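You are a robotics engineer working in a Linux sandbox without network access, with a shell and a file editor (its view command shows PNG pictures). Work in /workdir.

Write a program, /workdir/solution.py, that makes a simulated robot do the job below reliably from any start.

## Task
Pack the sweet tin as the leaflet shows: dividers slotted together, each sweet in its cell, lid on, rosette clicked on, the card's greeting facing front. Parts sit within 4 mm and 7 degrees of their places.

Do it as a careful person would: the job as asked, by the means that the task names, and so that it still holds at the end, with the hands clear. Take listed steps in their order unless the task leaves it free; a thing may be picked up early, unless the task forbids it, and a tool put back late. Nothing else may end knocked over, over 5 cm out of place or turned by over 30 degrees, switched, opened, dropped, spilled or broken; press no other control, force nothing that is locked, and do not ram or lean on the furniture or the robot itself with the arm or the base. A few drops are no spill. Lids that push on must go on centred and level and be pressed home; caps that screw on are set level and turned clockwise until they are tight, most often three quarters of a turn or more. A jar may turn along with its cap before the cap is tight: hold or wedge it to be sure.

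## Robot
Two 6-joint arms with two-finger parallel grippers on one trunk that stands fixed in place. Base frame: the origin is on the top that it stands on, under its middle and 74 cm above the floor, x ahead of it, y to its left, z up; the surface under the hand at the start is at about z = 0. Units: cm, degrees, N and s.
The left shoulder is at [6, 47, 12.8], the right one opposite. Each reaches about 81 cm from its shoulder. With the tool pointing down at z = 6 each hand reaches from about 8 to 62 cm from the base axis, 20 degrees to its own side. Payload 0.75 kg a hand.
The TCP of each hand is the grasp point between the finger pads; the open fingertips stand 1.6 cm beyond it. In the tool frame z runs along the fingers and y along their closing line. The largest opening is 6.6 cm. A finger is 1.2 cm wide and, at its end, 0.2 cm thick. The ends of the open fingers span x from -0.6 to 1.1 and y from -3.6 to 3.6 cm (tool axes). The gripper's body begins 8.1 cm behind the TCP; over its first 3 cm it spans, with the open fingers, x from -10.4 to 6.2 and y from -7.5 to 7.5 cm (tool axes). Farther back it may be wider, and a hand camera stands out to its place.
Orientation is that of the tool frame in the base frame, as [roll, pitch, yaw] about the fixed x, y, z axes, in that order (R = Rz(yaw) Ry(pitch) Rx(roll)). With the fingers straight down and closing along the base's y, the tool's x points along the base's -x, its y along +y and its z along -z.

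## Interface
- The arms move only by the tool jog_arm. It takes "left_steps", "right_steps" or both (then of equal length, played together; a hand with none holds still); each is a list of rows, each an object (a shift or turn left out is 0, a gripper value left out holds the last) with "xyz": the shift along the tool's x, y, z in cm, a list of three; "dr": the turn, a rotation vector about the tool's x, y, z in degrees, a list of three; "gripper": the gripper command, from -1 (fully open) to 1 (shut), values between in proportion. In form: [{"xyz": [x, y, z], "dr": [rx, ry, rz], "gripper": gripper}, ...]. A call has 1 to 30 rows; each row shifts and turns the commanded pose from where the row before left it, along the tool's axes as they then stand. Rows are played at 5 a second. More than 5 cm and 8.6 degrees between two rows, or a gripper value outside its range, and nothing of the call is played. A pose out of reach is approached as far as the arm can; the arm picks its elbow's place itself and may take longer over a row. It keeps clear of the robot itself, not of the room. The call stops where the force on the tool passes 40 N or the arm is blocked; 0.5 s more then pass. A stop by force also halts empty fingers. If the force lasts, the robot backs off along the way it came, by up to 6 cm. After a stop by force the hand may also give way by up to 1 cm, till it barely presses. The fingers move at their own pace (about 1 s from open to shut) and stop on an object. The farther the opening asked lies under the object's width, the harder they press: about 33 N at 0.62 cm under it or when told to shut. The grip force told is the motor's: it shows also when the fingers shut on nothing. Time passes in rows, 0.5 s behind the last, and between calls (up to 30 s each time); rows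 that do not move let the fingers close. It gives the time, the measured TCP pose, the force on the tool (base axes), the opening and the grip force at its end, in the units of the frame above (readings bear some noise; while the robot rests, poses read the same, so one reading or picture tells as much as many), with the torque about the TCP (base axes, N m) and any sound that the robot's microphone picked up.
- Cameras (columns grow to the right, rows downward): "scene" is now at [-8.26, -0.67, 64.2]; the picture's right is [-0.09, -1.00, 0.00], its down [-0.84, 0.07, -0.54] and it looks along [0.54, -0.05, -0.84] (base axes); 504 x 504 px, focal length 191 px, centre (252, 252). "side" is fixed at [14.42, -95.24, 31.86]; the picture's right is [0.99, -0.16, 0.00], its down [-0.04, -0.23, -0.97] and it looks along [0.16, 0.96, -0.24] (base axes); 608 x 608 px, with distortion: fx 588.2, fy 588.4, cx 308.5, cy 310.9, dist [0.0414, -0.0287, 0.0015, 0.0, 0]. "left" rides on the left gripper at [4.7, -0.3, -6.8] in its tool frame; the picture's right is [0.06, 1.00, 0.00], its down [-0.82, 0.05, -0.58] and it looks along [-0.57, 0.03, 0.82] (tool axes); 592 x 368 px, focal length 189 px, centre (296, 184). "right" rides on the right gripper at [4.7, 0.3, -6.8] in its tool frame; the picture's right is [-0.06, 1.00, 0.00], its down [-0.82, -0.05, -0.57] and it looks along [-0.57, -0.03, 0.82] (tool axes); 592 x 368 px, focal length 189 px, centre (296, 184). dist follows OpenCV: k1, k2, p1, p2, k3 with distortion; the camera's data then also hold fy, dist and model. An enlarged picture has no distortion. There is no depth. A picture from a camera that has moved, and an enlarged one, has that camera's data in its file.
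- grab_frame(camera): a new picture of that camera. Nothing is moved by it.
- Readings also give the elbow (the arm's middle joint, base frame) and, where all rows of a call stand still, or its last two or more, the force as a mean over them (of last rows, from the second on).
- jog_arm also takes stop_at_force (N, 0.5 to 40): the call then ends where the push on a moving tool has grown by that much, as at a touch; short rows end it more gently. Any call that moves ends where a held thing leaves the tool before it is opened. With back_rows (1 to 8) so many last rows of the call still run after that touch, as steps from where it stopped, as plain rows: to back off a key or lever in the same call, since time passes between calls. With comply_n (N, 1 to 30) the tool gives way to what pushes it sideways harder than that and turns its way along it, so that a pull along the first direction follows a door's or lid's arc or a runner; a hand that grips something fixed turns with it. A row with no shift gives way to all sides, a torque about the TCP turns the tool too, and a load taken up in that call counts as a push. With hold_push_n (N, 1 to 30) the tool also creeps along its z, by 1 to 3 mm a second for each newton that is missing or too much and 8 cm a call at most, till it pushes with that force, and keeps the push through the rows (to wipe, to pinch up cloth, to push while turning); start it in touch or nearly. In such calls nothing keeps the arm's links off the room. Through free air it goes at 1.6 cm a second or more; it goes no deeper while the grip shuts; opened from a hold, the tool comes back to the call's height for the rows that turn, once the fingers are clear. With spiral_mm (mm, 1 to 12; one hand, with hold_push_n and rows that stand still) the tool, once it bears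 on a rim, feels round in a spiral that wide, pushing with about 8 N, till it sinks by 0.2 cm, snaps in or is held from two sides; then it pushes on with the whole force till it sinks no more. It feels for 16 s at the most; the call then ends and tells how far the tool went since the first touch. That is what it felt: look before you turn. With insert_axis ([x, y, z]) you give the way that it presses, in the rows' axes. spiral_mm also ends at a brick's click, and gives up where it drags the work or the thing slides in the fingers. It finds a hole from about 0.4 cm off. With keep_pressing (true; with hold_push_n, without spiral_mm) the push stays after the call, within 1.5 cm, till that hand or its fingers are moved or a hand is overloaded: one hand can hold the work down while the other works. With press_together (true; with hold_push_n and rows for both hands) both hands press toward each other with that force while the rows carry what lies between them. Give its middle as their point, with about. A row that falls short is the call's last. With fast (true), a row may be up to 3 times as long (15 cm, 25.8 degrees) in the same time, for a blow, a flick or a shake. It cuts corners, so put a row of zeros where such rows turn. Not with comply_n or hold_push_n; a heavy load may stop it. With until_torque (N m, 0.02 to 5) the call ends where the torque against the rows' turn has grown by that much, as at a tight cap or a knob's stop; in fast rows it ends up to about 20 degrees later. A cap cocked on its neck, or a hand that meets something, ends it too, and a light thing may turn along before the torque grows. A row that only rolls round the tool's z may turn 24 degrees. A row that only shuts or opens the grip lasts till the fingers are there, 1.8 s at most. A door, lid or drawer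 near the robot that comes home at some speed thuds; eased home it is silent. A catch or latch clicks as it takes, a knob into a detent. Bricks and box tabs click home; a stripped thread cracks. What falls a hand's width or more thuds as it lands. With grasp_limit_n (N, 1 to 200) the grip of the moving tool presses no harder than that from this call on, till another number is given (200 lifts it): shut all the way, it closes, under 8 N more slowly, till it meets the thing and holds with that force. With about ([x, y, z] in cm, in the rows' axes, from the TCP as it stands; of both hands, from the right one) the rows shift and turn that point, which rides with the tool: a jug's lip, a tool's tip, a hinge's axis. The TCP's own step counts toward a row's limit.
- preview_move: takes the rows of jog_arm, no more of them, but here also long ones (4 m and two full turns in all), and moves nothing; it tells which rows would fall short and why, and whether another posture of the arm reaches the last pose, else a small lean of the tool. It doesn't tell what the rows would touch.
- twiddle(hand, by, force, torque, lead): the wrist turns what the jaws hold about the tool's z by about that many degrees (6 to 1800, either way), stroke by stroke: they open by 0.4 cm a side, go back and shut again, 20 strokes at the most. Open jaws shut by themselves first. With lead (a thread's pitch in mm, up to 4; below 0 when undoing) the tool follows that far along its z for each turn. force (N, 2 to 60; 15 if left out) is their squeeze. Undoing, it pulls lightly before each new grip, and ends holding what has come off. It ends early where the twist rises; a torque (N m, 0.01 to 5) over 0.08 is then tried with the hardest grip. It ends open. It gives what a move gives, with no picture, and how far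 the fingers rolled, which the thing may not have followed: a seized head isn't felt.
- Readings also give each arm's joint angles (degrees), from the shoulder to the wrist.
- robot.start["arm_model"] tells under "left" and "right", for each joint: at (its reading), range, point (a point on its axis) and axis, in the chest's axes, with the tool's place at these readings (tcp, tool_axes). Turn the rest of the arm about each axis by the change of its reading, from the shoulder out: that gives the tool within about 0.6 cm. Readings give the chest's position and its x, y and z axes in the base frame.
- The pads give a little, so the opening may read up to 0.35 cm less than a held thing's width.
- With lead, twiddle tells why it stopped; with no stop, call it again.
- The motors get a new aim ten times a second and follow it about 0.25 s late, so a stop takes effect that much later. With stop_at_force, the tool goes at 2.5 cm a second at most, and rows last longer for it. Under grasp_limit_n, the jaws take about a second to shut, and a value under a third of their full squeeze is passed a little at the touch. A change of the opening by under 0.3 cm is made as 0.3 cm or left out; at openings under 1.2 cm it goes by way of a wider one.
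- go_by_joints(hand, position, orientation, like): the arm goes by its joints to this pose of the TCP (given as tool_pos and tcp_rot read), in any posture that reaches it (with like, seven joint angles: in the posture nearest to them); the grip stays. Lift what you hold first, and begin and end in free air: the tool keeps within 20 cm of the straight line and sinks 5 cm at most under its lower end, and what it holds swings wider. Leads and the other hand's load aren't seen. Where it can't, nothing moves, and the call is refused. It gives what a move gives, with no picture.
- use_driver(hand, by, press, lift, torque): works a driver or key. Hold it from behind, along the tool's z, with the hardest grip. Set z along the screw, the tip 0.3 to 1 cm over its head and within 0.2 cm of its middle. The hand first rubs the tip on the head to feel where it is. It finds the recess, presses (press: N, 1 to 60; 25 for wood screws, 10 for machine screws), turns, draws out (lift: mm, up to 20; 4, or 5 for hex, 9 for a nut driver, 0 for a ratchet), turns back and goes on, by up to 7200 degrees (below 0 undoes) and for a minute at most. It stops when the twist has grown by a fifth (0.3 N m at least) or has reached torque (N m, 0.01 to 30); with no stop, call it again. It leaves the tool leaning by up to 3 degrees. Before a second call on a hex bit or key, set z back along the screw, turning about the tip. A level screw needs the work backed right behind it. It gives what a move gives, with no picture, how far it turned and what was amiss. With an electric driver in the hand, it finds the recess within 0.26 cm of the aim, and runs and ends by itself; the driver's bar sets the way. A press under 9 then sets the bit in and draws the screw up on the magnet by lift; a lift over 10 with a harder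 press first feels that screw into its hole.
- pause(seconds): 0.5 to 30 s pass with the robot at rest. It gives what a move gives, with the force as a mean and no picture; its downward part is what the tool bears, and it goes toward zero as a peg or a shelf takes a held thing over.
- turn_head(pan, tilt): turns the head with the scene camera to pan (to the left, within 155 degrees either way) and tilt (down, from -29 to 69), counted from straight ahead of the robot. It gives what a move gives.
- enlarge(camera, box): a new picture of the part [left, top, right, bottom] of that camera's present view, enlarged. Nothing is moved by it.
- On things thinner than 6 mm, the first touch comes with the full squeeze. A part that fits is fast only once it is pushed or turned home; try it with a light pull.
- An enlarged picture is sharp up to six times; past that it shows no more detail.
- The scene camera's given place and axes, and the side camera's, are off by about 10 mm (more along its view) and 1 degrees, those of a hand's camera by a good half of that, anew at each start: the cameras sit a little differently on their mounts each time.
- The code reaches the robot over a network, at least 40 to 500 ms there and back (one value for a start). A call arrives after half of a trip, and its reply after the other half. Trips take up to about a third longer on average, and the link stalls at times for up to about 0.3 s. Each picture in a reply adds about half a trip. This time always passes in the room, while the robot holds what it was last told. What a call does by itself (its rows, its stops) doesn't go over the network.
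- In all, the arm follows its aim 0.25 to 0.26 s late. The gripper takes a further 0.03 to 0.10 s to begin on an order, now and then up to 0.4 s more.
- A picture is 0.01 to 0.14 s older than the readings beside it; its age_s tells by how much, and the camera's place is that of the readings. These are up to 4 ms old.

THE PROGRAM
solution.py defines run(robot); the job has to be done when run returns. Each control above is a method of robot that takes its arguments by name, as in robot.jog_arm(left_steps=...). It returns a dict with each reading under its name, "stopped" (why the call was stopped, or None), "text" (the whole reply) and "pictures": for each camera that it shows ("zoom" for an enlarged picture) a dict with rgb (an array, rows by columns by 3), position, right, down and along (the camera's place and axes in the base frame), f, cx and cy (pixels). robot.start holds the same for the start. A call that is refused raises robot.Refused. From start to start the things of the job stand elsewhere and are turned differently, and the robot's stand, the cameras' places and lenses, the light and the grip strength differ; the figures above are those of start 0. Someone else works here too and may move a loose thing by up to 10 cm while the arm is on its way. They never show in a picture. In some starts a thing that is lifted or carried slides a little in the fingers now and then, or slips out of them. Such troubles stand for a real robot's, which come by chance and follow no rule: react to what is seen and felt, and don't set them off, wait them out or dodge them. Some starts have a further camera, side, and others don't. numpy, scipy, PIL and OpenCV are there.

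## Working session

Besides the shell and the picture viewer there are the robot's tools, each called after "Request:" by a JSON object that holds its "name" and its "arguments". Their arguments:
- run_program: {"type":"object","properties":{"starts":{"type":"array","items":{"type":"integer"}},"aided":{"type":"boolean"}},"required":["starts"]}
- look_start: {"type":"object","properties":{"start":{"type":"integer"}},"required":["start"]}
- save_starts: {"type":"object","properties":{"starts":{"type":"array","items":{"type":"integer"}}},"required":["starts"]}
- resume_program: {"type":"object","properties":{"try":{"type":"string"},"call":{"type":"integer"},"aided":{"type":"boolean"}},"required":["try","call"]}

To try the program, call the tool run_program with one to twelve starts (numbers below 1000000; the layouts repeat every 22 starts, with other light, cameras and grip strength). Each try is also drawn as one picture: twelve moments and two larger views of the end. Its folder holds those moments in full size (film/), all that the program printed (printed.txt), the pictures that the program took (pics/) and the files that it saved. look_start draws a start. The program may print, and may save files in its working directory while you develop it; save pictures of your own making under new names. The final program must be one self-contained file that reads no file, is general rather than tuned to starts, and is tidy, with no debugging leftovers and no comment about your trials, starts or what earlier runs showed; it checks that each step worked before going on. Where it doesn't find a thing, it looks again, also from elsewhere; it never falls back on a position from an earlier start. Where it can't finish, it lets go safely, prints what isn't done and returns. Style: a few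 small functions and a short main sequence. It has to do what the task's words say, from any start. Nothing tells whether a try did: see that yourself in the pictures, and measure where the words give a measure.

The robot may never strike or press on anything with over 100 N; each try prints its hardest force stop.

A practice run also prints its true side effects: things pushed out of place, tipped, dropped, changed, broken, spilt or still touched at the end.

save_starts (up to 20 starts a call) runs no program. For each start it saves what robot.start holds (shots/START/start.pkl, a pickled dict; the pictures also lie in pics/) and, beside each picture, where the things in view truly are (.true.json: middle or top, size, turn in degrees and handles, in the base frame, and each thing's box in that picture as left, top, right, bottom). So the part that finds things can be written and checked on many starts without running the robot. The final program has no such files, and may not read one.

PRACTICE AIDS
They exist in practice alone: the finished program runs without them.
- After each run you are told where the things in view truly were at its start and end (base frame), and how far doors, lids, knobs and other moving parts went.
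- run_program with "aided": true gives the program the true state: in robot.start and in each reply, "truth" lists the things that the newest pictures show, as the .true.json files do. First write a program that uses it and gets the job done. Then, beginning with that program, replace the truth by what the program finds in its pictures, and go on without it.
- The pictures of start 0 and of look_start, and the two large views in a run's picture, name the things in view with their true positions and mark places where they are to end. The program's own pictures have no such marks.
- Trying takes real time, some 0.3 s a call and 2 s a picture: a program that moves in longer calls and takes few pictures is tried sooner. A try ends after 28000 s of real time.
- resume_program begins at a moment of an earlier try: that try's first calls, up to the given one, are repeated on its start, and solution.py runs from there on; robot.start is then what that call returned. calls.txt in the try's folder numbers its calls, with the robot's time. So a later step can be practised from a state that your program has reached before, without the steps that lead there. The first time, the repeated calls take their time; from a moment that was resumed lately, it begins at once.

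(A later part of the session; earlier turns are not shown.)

```bash
cd /workdir && wc -l src/*.py dev/*.py && cat src/a_geometry.py src/b_arm.py
```

```text
   59 src/a_geometry.py
  187 src/b_arm.py
  181 src/c_vision.py
  166 src/d_things.py
   84 src/e_cameras.py
  118 src/f_bench.py
   89 src/g_job.py
   75 dev/base.py
  103 dev/dbg.py
   26 dev/exp.py
  110 dev/fit.py
  884 dev/sol.py
 2082 total
import cv2
import numpy as np
from scipy.spatial.transform import Rotation

inv, norm = np.linalg.inv, np.linalg.norm


class Trouble(Exception):
    """A step did not work out."""


# ---------------------------------------------------------------- geometry (cm, degrees)

def pose(x=0., y=0., z=0., rx=0., ry=0., rz=0.):
    T = np.eye(4)
    T[:3, :3] = cv2.Rodrigues(np.radians([rx, ry, rz]).astype(float))[0]
    T[:3, 3] = x, y, z
    return T


def twist(T):
    return np.r_[T[:3, 3], Rotation.from_matrix(T[:3, :3]).as_rotvec(degrees=True)]


def frame(position, axes):
    return pose(*position, *Rotation.from_matrix(axes).as_rotvec(degrees=True))


def heading(T):
    return np.degrees(np.arctan2(T[1, 0], T[0, 0]))


def wrap(angle, period=360):
    return (angle + period / 2) % period - period / 2


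def apply(T, points):
    return np.asarray(points, float) @ T[:3, :3].T + T[:3, 3]


def raised(T, height):
    return pose(z=height) @ T


def hand(x, y, z, yaw=0., tilt=0.):
    """Fingers down, camera looking toward yaw; a tilt swings the fingers to the camera's side."""
    return pose(x, y, z, rz=yaw) @ pose(ry=180 + tilt)


def least_squares(residual, x, spread, scale, rounds=3):
    """Robust Gauss-Newton with a prior of that spread about zero; gives x and its information."""
    x = np.array(x, float)
    for _ in range(rounds):
        r = residual(x)
        J = np.stack([(residual(x + 1e-3 * e) - r) / 1e-3 for e in np.eye(len(x))], 1)
        weight = 1 / (1 + (r / scale) ** 2) ** 2
        information = J.T @ (J * weight[:, None])
        x -= np.linalg.solve(information + np.diag(1 / spread ** 2), J.T @ (r * weight) + x / spread ** 2)
    return x, information


# ---------------------------------------------------------------- arms

JOINTS = [0, 1, 3, 4, 5, 6]
MOUNTS = {'left': pose(4.71, -0.28, -6.85, -28.088, -26.431, 83.65),
          'right': pose(4.71, 0.28, -6.85, -26.87, -28.525, 90.236)}
FULL_OPENING = 6.6


def row(step):
    return {'xyz': step[:3].tolist(), 'dr': step[3:].tolist()}


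class Arm:
    """One arm: kinematics with learnt joint offsets, and moves that make up for joint friction."""

    def __init__(self, robot, side):
        self.robot, self.side, self.reply = robot, side, robot.start
        model, chest = robot.start['arm_model'][side], np.array(robot.start['chest position'])
        self.zero = np.array(model['at'])[JOINTS]
        self.limits = np.array(model['range'])[JOINTS]
        self.pivots = np.array(model['point'])[JOINTS] + chest
        self.axes = np.array(model['axis'])[JOINTS]
        self.axes /= norm(self.axes, axis=1)[:, None]
        self.tool_at_zero = frame(model['tcp'] + chest, np.transpose(model['tool_axes']))
        self.shoulder, self.sign = self.pivots[1], np.sign(self.pivots[1, 1])
        self.base, self.offsets, self.mount = np.eye(4), np.zeros(6), MOUNTS[side]
        self.lag_trim, self.camera = np.zeros((3, 6)), Camera(robot, self)
        self.q, self.calibrated = self.zero, False
        self.take(robot.start)
        self.command = self.forward(self.q + self.lag(self.q, np.zeros(6, int)))[0]
        self.camera_bias = (robot.start['pictures'][side]['position']
                            - (self.forward(self.q)[0] @ self.mount)[:3, 3])

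    def forward(self, q):
        """Tool pose and Jacobian for joint angles q."""
        T, axes, pivots = np.eye(4), [], []
        for axis, pivot, turn in zip(self.axes, self.pivots, q - self.zero):
            axes.append(T[:3, :3] @ axis)
            pivots.append(apply(T, pivot))
            link = pose(0, 0, 0, *axis * turn)
            link[:3, 3] = pivot - link[:3, :3] @ pivot
            T = T @ link
        T = T @ self.tool_at_zero
        return T, np.vstack([np.radians(np.cross(axes, T[:3, 3] - pivots)).T, np.transpose(axes)])

    def inverse(self, T, q):
        """Joint angles near q for the tool pose T; None where there are none."""
        for _ in range(25):
            now, J = self.forward(q)
            error = np.r_[T[:3, 3] - now[:3, 3], twist(T @ inv(now))[3:]]
            if abs(error).max() < 2e-3:
                return q
            step = np.linalg.solve(J.T @ J + 1e-5 * np.eye(6), J.T @ error)
            q = q + step * min(1, 20 / abs(step).max())
        return None

    def true_pose(self, q):
        return self.base @ self.forward(q + self.offsets)[0]

    @property
    def tool(self):
        return self.true_pose(self.q)

    def joints_for(self, T):
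        """Joint readings that put the tool at T, with the elbow up; None if out of reach."""
        T = inv(self.base) @ T
        wrist = apply(T, [0, 0, -20]) - self.shoulder
        if norm(wrist) > 59.8:
            return None
        bearing = np.degrees(np.arctan2(wrist[1], wrist[0]))
        roll = wrap(heading(T @ pose(rz=90)) - 90 - bearing)
        sense = np.sign(self.axes[0, 2])
        q = self.inverse(T, np.array([sense * bearing, 15, 70, 0, 95, -sense * roll]))
        if q is None:
            return None
        q = q - self.offsets
        q[5] = wrap(q[5])
        return q if (q > self.limits[:, 0] + 3).all() and (q < self.limits[:, 1] - 3).all() else None

    def effort(self, T):
        """How awkward the pose T is for this arm: about 0 at ease, 100 and more out of reach."""
        stretch = norm(apply(inv(self.base) @ T, [0, 0, -20]) - self.shoulder)
        out = T[:2, 3] - self.shoulder[:2]
        turn = abs(wrap(heading(T @ pose(rz=90)) - 90 - np.degrees(np.arctan2(out[1], out[0]))))
        return (100 * (stretch > 59.5 or turn > 165) + 0.5 * max(0, stretch - 56) + turn / 360
                + turn / 30 * (norm(out) < 19))

    def reaches(self, *poses):
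        """Whether the hand can pass through these poses without meeting the robot itself."""
        goals = [self.joints_for(T) for T in poses]
        if any(q is None for q in goals):
            return False
        path = self.route(goals[0], 12) + goals[1:]
        commands = [self.command] + [self.forward(q + self.lag(q, np.zeros(6, int)))[0] for q in path]
        rows = [row(twist(inv(A) @ B)) for A, B in zip(commands, commands[1:])]
        return 'fall short' not in self.robot.preview_move(**{self.side + '_steps': rows})['text']

    def lag(self, q, ways):
        """How far the command has to lead each joint that moves in its way (-1, 0 or 1)."""
        reach = norm(self.forward(q)[0][:2, 3] - self.shoulder[:2])
        sag = np.array([0, -0.35 - 0.021 * reach, -0.4, 0, 0, 0])
        friction = np.array([0.13, 0.5 + 0.011 * reach, 0.45, 0.2, 0.22, 0.2])
        trim = np.where(ways == 0, self.lag_trim[[1, -1]].mean(0), self.lag_trim[ways, range(6)])
        return sag + ways * friction + trim

    def take(self, reply):
        """Keeps the readings of a reply."""
        self.reply = reply
        read = frame(reply[self.side + '_tool_pos'],
                     Rotation.from_euler('xyz', reply[self.side + '_tcp_rot'], degrees=True).as_matrix())
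        coarse = np.array(reply[self.side + '_joint angles'])[JOINTS]
        fine = self.inverse(read, coarse)
        self.q = coarse if fine is None else fine
        self.opening = reply[self.side + '_grip_width']

    def jog(self, rows, **options):
        self.take(self.robot.jog_arm(**{self.side + '_steps': rows}, **options))
        if self.reply['stopped']:
            self.command = self.forward(self.q)[0]
            raise Trouble('the %s arm was stopped: %s' % (self.side, self.reply['stopped']))

    def play(self, path):
        """Runs through these joint angles and leaves no joint pulling; gives each joint's last way."""
        ways, mark, commands = np.zeros(6, int), self.q, []
        for q in path:
            moved = abs(q - mark) > 0.025
            ways, mark = np.where(moved, np.sign(q - mark), ways).astype(int), np.where(moved, q, mark)
            commands.append(self.forward(q + self.lag(q, ways))[0])
        commands += commands[-1:] * 3 + [self.forward(path[-1] + self.lag(path[-1], 0 * ways))[0]]
        rows = []
        for T in commands:
            step = twist(inv(self.command) @ T)
            parts = int(max(norm(step[:3]) / 4.9, norm(step[3:]) / 8.4)) + 1
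            for k in range(parts, 0, -1):
                part = twist(inv(self.command) @ T) / k
                rows.append(row(part))
                self.command = self.command @ pose(*part)
        for first in range(0, len(rows), 30):
            self.jog(rows[first:first + 30])
        return ways

    def route(self, goal, pace):
        """Joint angles along a sweep round the shoulder to goal, at most pace cm a row."""
        ends = [self.true_pose(q)[:3, 3] - self.shoulder for q in (self.q, goal)]
        polar = np.array([[norm(p[:2]), np.arctan2(p[1], p[0]), p[2]] for p in ends])
        rows = int(1.3 * max(norm(ends[1] - ends[0]) / pace, abs(goal - self.q)[3:].max() / 2 / pace)) + 1
        path = []
        for t in np.arange(1, rows) / rows:
            t -= 0.3 * np.sin(2 * np.pi * t) / (2 * np.pi)
            q = self.q + t * (goal - self.q)
            radius, bearing, height = polar[0] + t * (polar[1] - polar[0])
            T = self.true_pose(q)
            T[:3, 3] = self.shoulder + [radius * np.cos(bearing), radius * np.sin(bearing), height]
            exact = self.inverse(inv(self.base) @ T, q + self.offsets)
            path.append(q if exact is None else exact - self.offsets)
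        return path + [goal]

    def move(self, T, pace=4., within=None, tries=5):
        """Goes to T; with within (cm), in free air, corrects until it is that near."""
        goal = self.joints_for(T)
        if goal is None:
            raise Trouble('the %s hand cannot reach %s' % (self.side, T[:3, 3].round(1)))
        ways = self.play(self.route(goal, pace))
        for _ in range(tries if within else 0):
            self.lag_trim[ways, range(6)] += np.clip(0.5 * (goal - self.q), -0.2, 0.2)
            miss = twist(inv(T) @ self.tool)
            if max(norm(miss[:3]), norm(miss[3:]) / 5) < within:
                break
            ways = self.play([goal])

    def travel(self, T, height):
        """Goes to T with the TCP at least that high on the way."""
        if self.tool[2, 3] < height - 0.5 and norm((self.tool - T)[:2, 3]) > 2:
            self.move(raised(self.tool, height - self.tool[2, 3]), 2.)
        self.move(T)

    def park(self):
        T = hand(28, 36 * self.sign, 22, -20 * self.sign)
        if norm((self.tool - T)[:3, 3]) > 4:
            self.travel(T, 8)

    def grip(self, opening, force=200):
        """Sets the opening (0 shuts on whatever is between the fingers) and gives what it reads."""
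        self.jog([{'gripper': float(1 - 2 * opening / FULL_OPENING)}, {}], grasp_limit_n=force)
        return self.opening
```

```bash
cd /workdir && cat src/c_vision.py src/d_things.py
```

```text
# ---------------------------------------------------------------- seeing

class View:
    """A picture and the place of its camera."""

    def __init__(self, picture, place, gains=1.):
        self.rgb, self.f, self.place = (picture['rgb'] * gains).astype(np.float32), picture['f'], place
        self.centre = np.array([picture['cx'], picture['cy']]) - 0.5
        self.size = np.array(self.rgb.shape[1::-1])

    def project(self, points):
        """Pixels of points given in the camera's frame."""
        return self.centre + self.f * points[..., :2] / np.maximum(points[..., 2:], 0.3)

    def pixels(self, points):
        return self.project(apply(inv(self.place), points))

    def colours(self, pixels):
        pixels = pixels.astype(np.float32)
        return cv2.remap(self.rgb, pixels[..., 0], pixels[..., 1], cv2.INTER_LINEAR)


def read_place(picture):
    return frame(picture['position'], np.transpose([picture['right'], picture['down'], picture['along']]))


def box(xs, ys, zs):
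    return np.array([[x, y, z] for x in xs for y in ys for z in zs], float)


def rings(*radii_and_heights):
    turn = np.linspace(0, 2 * np.pi, 28, endpoint=False)
    return np.vstack([np.c_[r * np.cos(turn), r * np.sin(turn), 0 * turn + z] for r, z in radii_and_heights])


def in_front(points, near=0.8):
    """The corners of a convex body, cut off just before the lens."""
    ahead = points[:, 2] > near
    a, b = points[ahead][:, None], points[~ahead][None]
    cuts = a + (b - a) * (near - a[..., 2:]) / (b[..., 2:] - a[..., 2:])
    return np.vstack([points[ahead], cuts.reshape(-1, 3)])


def outline(view, parts, T, covers=()):
    """Points (in the thing's frame) and outward normals along the silhouette of convex parts at T.

    What lies behind covers (convex bodies in the room) is left out."""
    to_camera = inv(view.place) @ T
    bodies = [apply(to_camera, p) for p in parts] + [apply(inv(view.place), c) for c in covers]
    hulls, points, normals, owners = [], [np.zeros((0, 3))], [np.zeros((0, 2))], []
    for k, corners in enumerate(map(in_front, bodies)):
        if len(corners) < 3:
            continue
        corners = corners[cv2.convexHull(view.project(corners).astype(np.float32), returnPoints=False)[:, 0]]
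        start = view.project(corners)
        side = np.roll(start, -1, 0) - start
        length = norm(side, axis=1) + 1e-9
        normal = side[:, ::-1] * [1, -1] / length[:, None]
        hulls.append((k, normal, (start * normal).sum(1)))
        if k < len(parts):
            run = np.r_[0, np.cumsum(length)]
            at = np.arange(1.5, run[-1], 3)
            e = np.searchsorted(run, at) - 1
            a, b, t = corners[e], np.roll(corners, -1, 0)[e], ((at - run[e]) / length[e])[:, None]
            wa, wb = (1 - t) / a[:, 2:], t / b[:, 2:]
            points.append((a * wa + b * wb) / (wa + wb))
            normals.append(normal[e])
            owners += [k] * len(e)
    points, normals, owners = np.vstack(points), np.vstack(normals), np.array(owners)
    pixels = view.project(points)
    free = ((pixels > 4) & (pixels < view.size - 5)).all(1)
    for k, normal, level in hulls:
        free[free] = (owners[free] == k) | (((pixels + normals)[free] @ normal.T - level).max(1) > 1)
    return apply(inv(to_camera), points[free]), normals[free]


def robot_black(rgb):
    return (rgb.max(-1) < 58) & (np.ptp(rgb, axis=-1) < 11)


def find_edges(view, pixels, normals, colour, reach):
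    """How far along each normal that colour ends (NaN if not within reach), and if the robot hides it."""
    steps = np.arange(-reach - 3.5, reach + 3.6, 0.5)
    rgb = view.colours(pixels[:, None] + normals[:, None] * steps[:, None])
    score, rows = colour(rgb), np.arange(len(pixels))
    fall = np.where((score[:, :-6] > 0) & (score[:, 6:] < 0), score[:, :-6] - score[:, 6:], 0)
    merit = np.minimum(fall, 0.6 * fall.max(1, keepdims=True)) * (1.5 - abs(steps[3:-3]) / (reach + 2))
    at = np.argmax(merit + 0.05 * fall, 1) + 3
    for _ in range(2):
        at = np.clip(at, 4, len(steps) - 5)
        window = rgb[rows[:, None], at[:, None] + np.arange(-4, 5)]
        contrast = window[:, :1] - window[:, -1:]
        share = ((window - window[:, -1:]) * contrast).sum(2) / ((contrast ** 2).sum(2) + 1e-6)
        offset = steps[at] - 2.25 + 0.5 * np.clip(share, 0, 1).sum(1)
        at = np.round(2 * (offset - steps[0])).astype(int)
    found, hidden = fall.max(1) > 0, np.zeros(len(pixels), bool)
    if colour is not finger_black:
        hidden = np.where(found, robot_black(window[:, -1]), robot_black(rgb[:, len(steps) // 2]))
    return np.where(found & ~hidden, offset, np.nan), hidden


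class Fit:
    """The pose near guess at which a thing's silhouette lies best on the pictures.

    spread is the doubt about the guess (cm and degrees, in the thing's frame), slack how far (cm)
    edges are looked for at first; quality is the share of the silhouette in sight that was found."""

    def __init__(self, views, thing, guess, spread, slack=1., covers=(), pivot=(0, 0, 0)):
        x, spread = np.zeros(6), np.maximum(spread, 1e-3) * 3.
        self.pose, self.quality, self.seen, self.doubt = guess, 0., 0, spread

        def moved(x):
            return guess @ pose(*pivot) @ pose(*x) @ inv(pose(*pivot))

        for share in (1, 1, 0.7, 0.4, 0.2, 0.1, 0, 0):
            edges, self.seen = [], 0
            for view in views:
                eye = (inv(self.pose) @ view.place)[:3, 3]
                points, normals = outline(view, thing.parts(eye), self.pose, covers)
                used = thing.shows(points, eye)
                if used.any():
                    points, normals = points[used], normals[used]
                    reach = np.clip(round(share * slack * view.f / norm(eye)), 2, 80)
                    pixels = view.pixels(apply(self.pose, points))
                    offset, hidden = find_edges(view, pixels, normals, thing.colour, reach)
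                    found = np.isfinite(offset)
                    level = (pixels * normals).sum(1) + offset
                    edges.append((view, points[found], normals[found], level[found], reach / 2))
                    self.seen += (~hidden).sum()
            if sum(len(e[1]) for e in edges) < 8:
                self.quality = 0.
                return

            def misses(x):
                return np.concatenate([(view.pixels(apply(moved(x), points)) * normals).sum(1) - level
                                       for view, points, normals, level, _ in edges])

            scale = np.concatenate([np.full(len(e[1]), e[4]) for e in edges])
            x, information = least_squares(lambda x: misses(x) / scale, x, spread, 1.)
            self.pose = moved(x)
        self.edges, self.misses = edges, misses(x)
        self.quality = (abs(self.misses) < 1.3).sum() / self.seen
        self.doubt = np.sqrt(np.diag(inv(information + np.diag(1 / spread ** 2))))


def colour_map(views, colour, middle, half, height, cell):
    """Seen from above, at that height: 1 where that colour shows, -1 where another does, else 0."""
    xs, ys = (np.arange(m - h, m + h, cell) for m, h in zip(middle, half))
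    points = np.stack([*np.meshgrid(xs, ys), np.full((len(ys), len(xs)), height)], -1)
    marks = np.zeros(points.shape[:2], np.float32)
    for view in views:
        rgb = view.colours(view.pixels(points))
        shown = ~robot_black(rgb)
        marks[shown] = np.sign(colour(rgb))[shown]
    return points, marks


def search(views, thing, middle, half, avoid=(), cell=0.2, most=8):
    """Poses in a region, the likeliest first, at which the thing's colour fills its footprint."""
    margin = thing.extent[0] / 2 + 2
    points, marks = colour_map(views, thing.colour, middle, np.add(half, margin), thing.map_height, cell)
    for T, extent in avoid:
        marks[(abs(apply(inv(T), points)[..., :2]) < np.divide(extent, 2)).all(-1)] = -1
    span = np.arange(-int(margin / cell), int(margin / cell) + 1) * cell
    grid = np.stack([*np.meshgrid(span, span), np.zeros((len(span), len(span)))], -1)
    yaws = np.arange(0, 180, 3) if thing.extent[0] != thing.extent[1] else [0]
    scores = []
    for yaw in yaws:
        inside, around = thing.footprint(apply(pose(rz=-yaw), grid))
        kernel = (inside / inside.sum() - around / around.sum()) / 2
        scores.append(cv2.filter2D(marks, -1, kernel.astype(np.float32), borderType=cv2.BORDER_CONSTANT))
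    best, turn = np.max(scores, 0), np.argmax(scores, 0)
    best[(abs(points[..., :2] - middle) > half).any(-1)] = 0
    found = []
    while len(found) < most and best.max() > 0.25:
        at = np.unravel_index(best.argmax(), best.shape)
        found.append(pose(*points[at][:2], thing.rest_height, rz=yaws[turn[at]]))
        best[(abs(apply(inv(found[-1]), points)[..., :2]) < np.maximum(np.divide(thing.extent, 2), 2)).all(-1)] = 0
    return found


# ---------------------------------------------------------------- the things of the job

TRAY = 0.4


def blend(rgb, *mixes):
    """A score that is above zero for a colour where all these mixes of red, green and blue are."""
    return ((rgb @ np.transpose(mixes).astype(np.float32)).min(-1) - 2) / (rgb.sum(-1) + 30)


def finger_black(rgb):
    return (62 - rgb.max(-1)) / (rgb.max(-1) + 40)


def pinch(x, z, yaw=0., tilt=0., roll=0.):
    """The tool's pose when the ends of its pads pinch at that place on a thing."""
    return pose(x, 0, z, rz=yaw) @ pose(rx=roll) @ hand(0, 0, 0, 0, tilt) @ pose(x=-0.41, z=-1.1)


class Thing:
    """Colour and shape of a thing, in a frame at the middle of its underside with x along it."""
    rest_height, oblong, facings, squeeze, details = 0., True, (0,), 200, ()

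    def shows(self, points, eye):
        """Which points of the silhouette can be told by colour."""
        return np.ones(len(points), bool)

    def footprint(self, points):
        """Where, seen from above, the thing's colour is to be and where not."""
        beyond = (abs(points[..., :2]) - np.divide(self.extent, 2)).max(-1)
        return abs(beyond + 0.15) < 0.3, abs(abs(beyond) - 1.6) < 0.4


class Fingers(Thing):
    colour = staticmethod(finger_black)

    def __init__(self, opening):
        self.opening = opening

    def parts(self, eye):
        blade = np.array([[1.517, 1.639, -1.6], [0.901, 0.18, 1.6], [0.901, 0, 1.61], [-0.082, 0, 1.59],
                          [-1.545, 0.4, -2.4]]) + [0, self.opening / 2, 0]
        return [blade, blade * [1, -1, 1]]

    def shows(self, points, eye):
        return points[:, 2] > -1.5


class Tin(Thing):
    name, extent, height, floor, wall, map_height = 'tin', (22.6, 17.1), 4.57, 0.6, 0.29, 4.4
    width, opening = wall, 2.

    @staticmethod
    def colour(rgb):
        return blend(rgb, (1, -1.1, 0), (1, 0, -1.4))

    def parts(self, eye):
        (x, y), walls = np.divide(self.extent, 2), []
        for s in (-1, 1):
            walls += [box([s * x, s * (x - self.wall)], [-y, y], [self.floor * (s * eye[0] < x), self.height]),
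                      box([-x, x], [s * y, s * (y - self.wall)], [self.floor * (s * eye[1] < y), self.height])]
        return walls

    def shows(self, points, eye):
        across = (abs(points[:, :2]) - np.divide(self.extent, 2)).argmax(1)
        steep = abs(eye - points)[range(len(points)), across] > 0.33 * norm(eye - points, axis=1)
        return (points[:, 2] > self.height - 0.3) | (points[:, 2] > 0.1) & steep


class Divider(Thing):
    height, rest_height, map_height = 2.4, TRAY, 2.
    width, opening = 0.2, 1.8

    turns, play, heights = (0, 180), (0.3, 0.03, 0.02, 0.2, 2, 0.4), (4.4, 3., 0)
    lookout, tolerance = hand(0, -2, 8, 90), 0.12

    def __init__(self, name, length):
        self.name, self.extent = name, (length, 0.2)
        self.details = [box([s * length / 2 - 2, s * length / 2 + 2], [-1, 1], [0, 3.5]) for s in (-1, 1)]
        self.grasps = [pinch(4.2 - length / 2, 1.9, 0, tilt) for tilt in (0, 10, 20, -10)]

    @staticmethod
    def colour(rgb):
        return blend(rgb, (0, 0.76, -1), (1, -0.92, 0), (-1, 1.85, -1))

    def parts(self, eye):
        x = self.extent[0] / 2
        return [np.vstack([box([-x, x], [-0.1, 0.1], [0.2, 2.2]), box([0.2 - x, x - 0.2], [-0.1, 0.1], [0, 2.4])])]

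    def footprint(self, points):
        beyond, beside = abs(points[..., 0]) - self.extent[0] / 2, abs(points[..., 1])
        return ((beyond < 0) & (beside < 0.25),
                (beyond < 0) & (abs(beside - 1.75) < 0.15) | (abs(beyond - 1.4) < 0.6) & (beside < 1.5))


class Lid(Thing):
    name, rest_height, map_height = 'lid', TRAY, 1.7
    facings = (0, 180)
    extent, rim, bar, plate, knob, pin, slot = (23.5, 18.), 1.3, 0.33, 1.2, 2.95, 3.75, 6.15

    @staticmethod
    def colour(rgb):
        return blend(rgb, (0, 0.62, -1), (-1, 1.7, 0))

    def parts(self, eye):
        (x, y), bars = np.divide(self.extent, 2), []
        for s in (-1, 1):
            bars += [box([s * x, s * (x - self.bar)], [-y, y], [self.rim * (s * eye[0] < x), self.rim]),
                     box([-x, x], [s * y, s * (y - self.bar)], [self.rim * (s * eye[1] < y), self.rim])]
        return bars + [rings((1.1, self.plate), (1.1, self.knob - 0.1), (1., self.knob)),
                       rings((0.3, self.knob), (0.3, self.pin - 0.1), (0.2, self.pin)),
                       box([-1.8, 1.8], [self.slot - 0.45, self.slot + 0.45], [self.plate, 2.4])]


class Round(Thing):
    """A thing turned about its upright axis, given by pairs of radius and height."""
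    oblong, turns, play, heights = False, range(0, 360, 15), (0.3, 0.03, 0.3, 0, 0, 0), (4.4, 0.1)
    width, opening, squeeze, lookout, tolerance = 3.4, 5., 4, hand(0, 0, 8), 0.2
    grasps = [pinch(0, 2.4)]

    def __init__(self, name, profile, mixes, hidden_below=-1.):
        self.name, self.profile, self.mixes, self.hidden_below = name, np.array(profile), mixes, hidden_below
        self.extent, self.height = (2 * self.profile[:, 0].max(),) * 2, self.profile[-1, 1]
        self.rest_height, self.map_height = TRAY, 0.8 * self.height

    def colour(self, rgb):
        return blend(rgb, *self.mixes)

    def parts(self, eye):
        return [rings(*self.profile)]

    def shows(self, points, eye):
        return points[:, 2] > self.hidden_below

    def footprint(self, points):
        beyond = norm(points[..., :2], axis=-1) - self.extent[0] / 2
        return beyond < -0.2, abs(beyond - 1.1) < 0.4


class Card(Thing):
    name, extent, height, rest_height, map_height = 'card', (7.1, 0.2), 4.2, TRAY, 2.6

    @staticmethod
    def colour(rgb):
        return blend(rgb, (1, -0.93, 0), (0.1, -0.72, 1))

    def parts(self, eye):
        return [box(*np.outer(self.extent, [-0.5, 0.5]), [0, self.height])]

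    def footprint(self, points):
        beyond, beside = abs(points[..., 0]) - self.extent[0] / 2, abs(points[..., 1])
        return (beyond < 0) & (beside < 0.5), abs(np.maximum(beyond, beside) - 2.2) < 0.4


BALL = [(1.72 * np.cos(a), 2 + 1.59 * np.sin(a)) for a in np.radians(np.arange(-15, 90, 15))] + [(0.1, 3.59)]
DRUM = [(1.65, 1.5), (1.65, 3.11), (1.57, 3.33), (1.4, 3.45)]
SWEETS = {'R': Round('carrot barfi', DRUM, [(1, -1.95, 0), (0, 0.85, -1)], 1.9),
          'Y': Round('besan laddoo', BALL, [(1, -1.05, 0), (-1, 1.7, 0), (0, 0.62, -1)], 1.9),
          'G': Round('pista peda', DRUM, [(-1, 0.98, 0), (0, 0.68, -1)], 1.9),
          'W': Round('coconut laddoo', BALL, [(1, -0.91, 0), (0, 1.1, -1), (-0.75, 0, 1)], 1.9)}
ROSETTE = Round('rosette', [(1.58, 0), (1.58, 1.4), (0.5, 1.85)], [(1, -1.15, 0), (0, 0.7, -1)])
TIN, LID, CARD = Tin(), Lid(), Card()
LONG, SHORT = Divider('long divider', 21.8), Divider('short divider', 16.3)
FREE, ON_TABLE = (2, 2, 2, 5, 5, 5), (2, 2, 0, 0, 0, 5)
```

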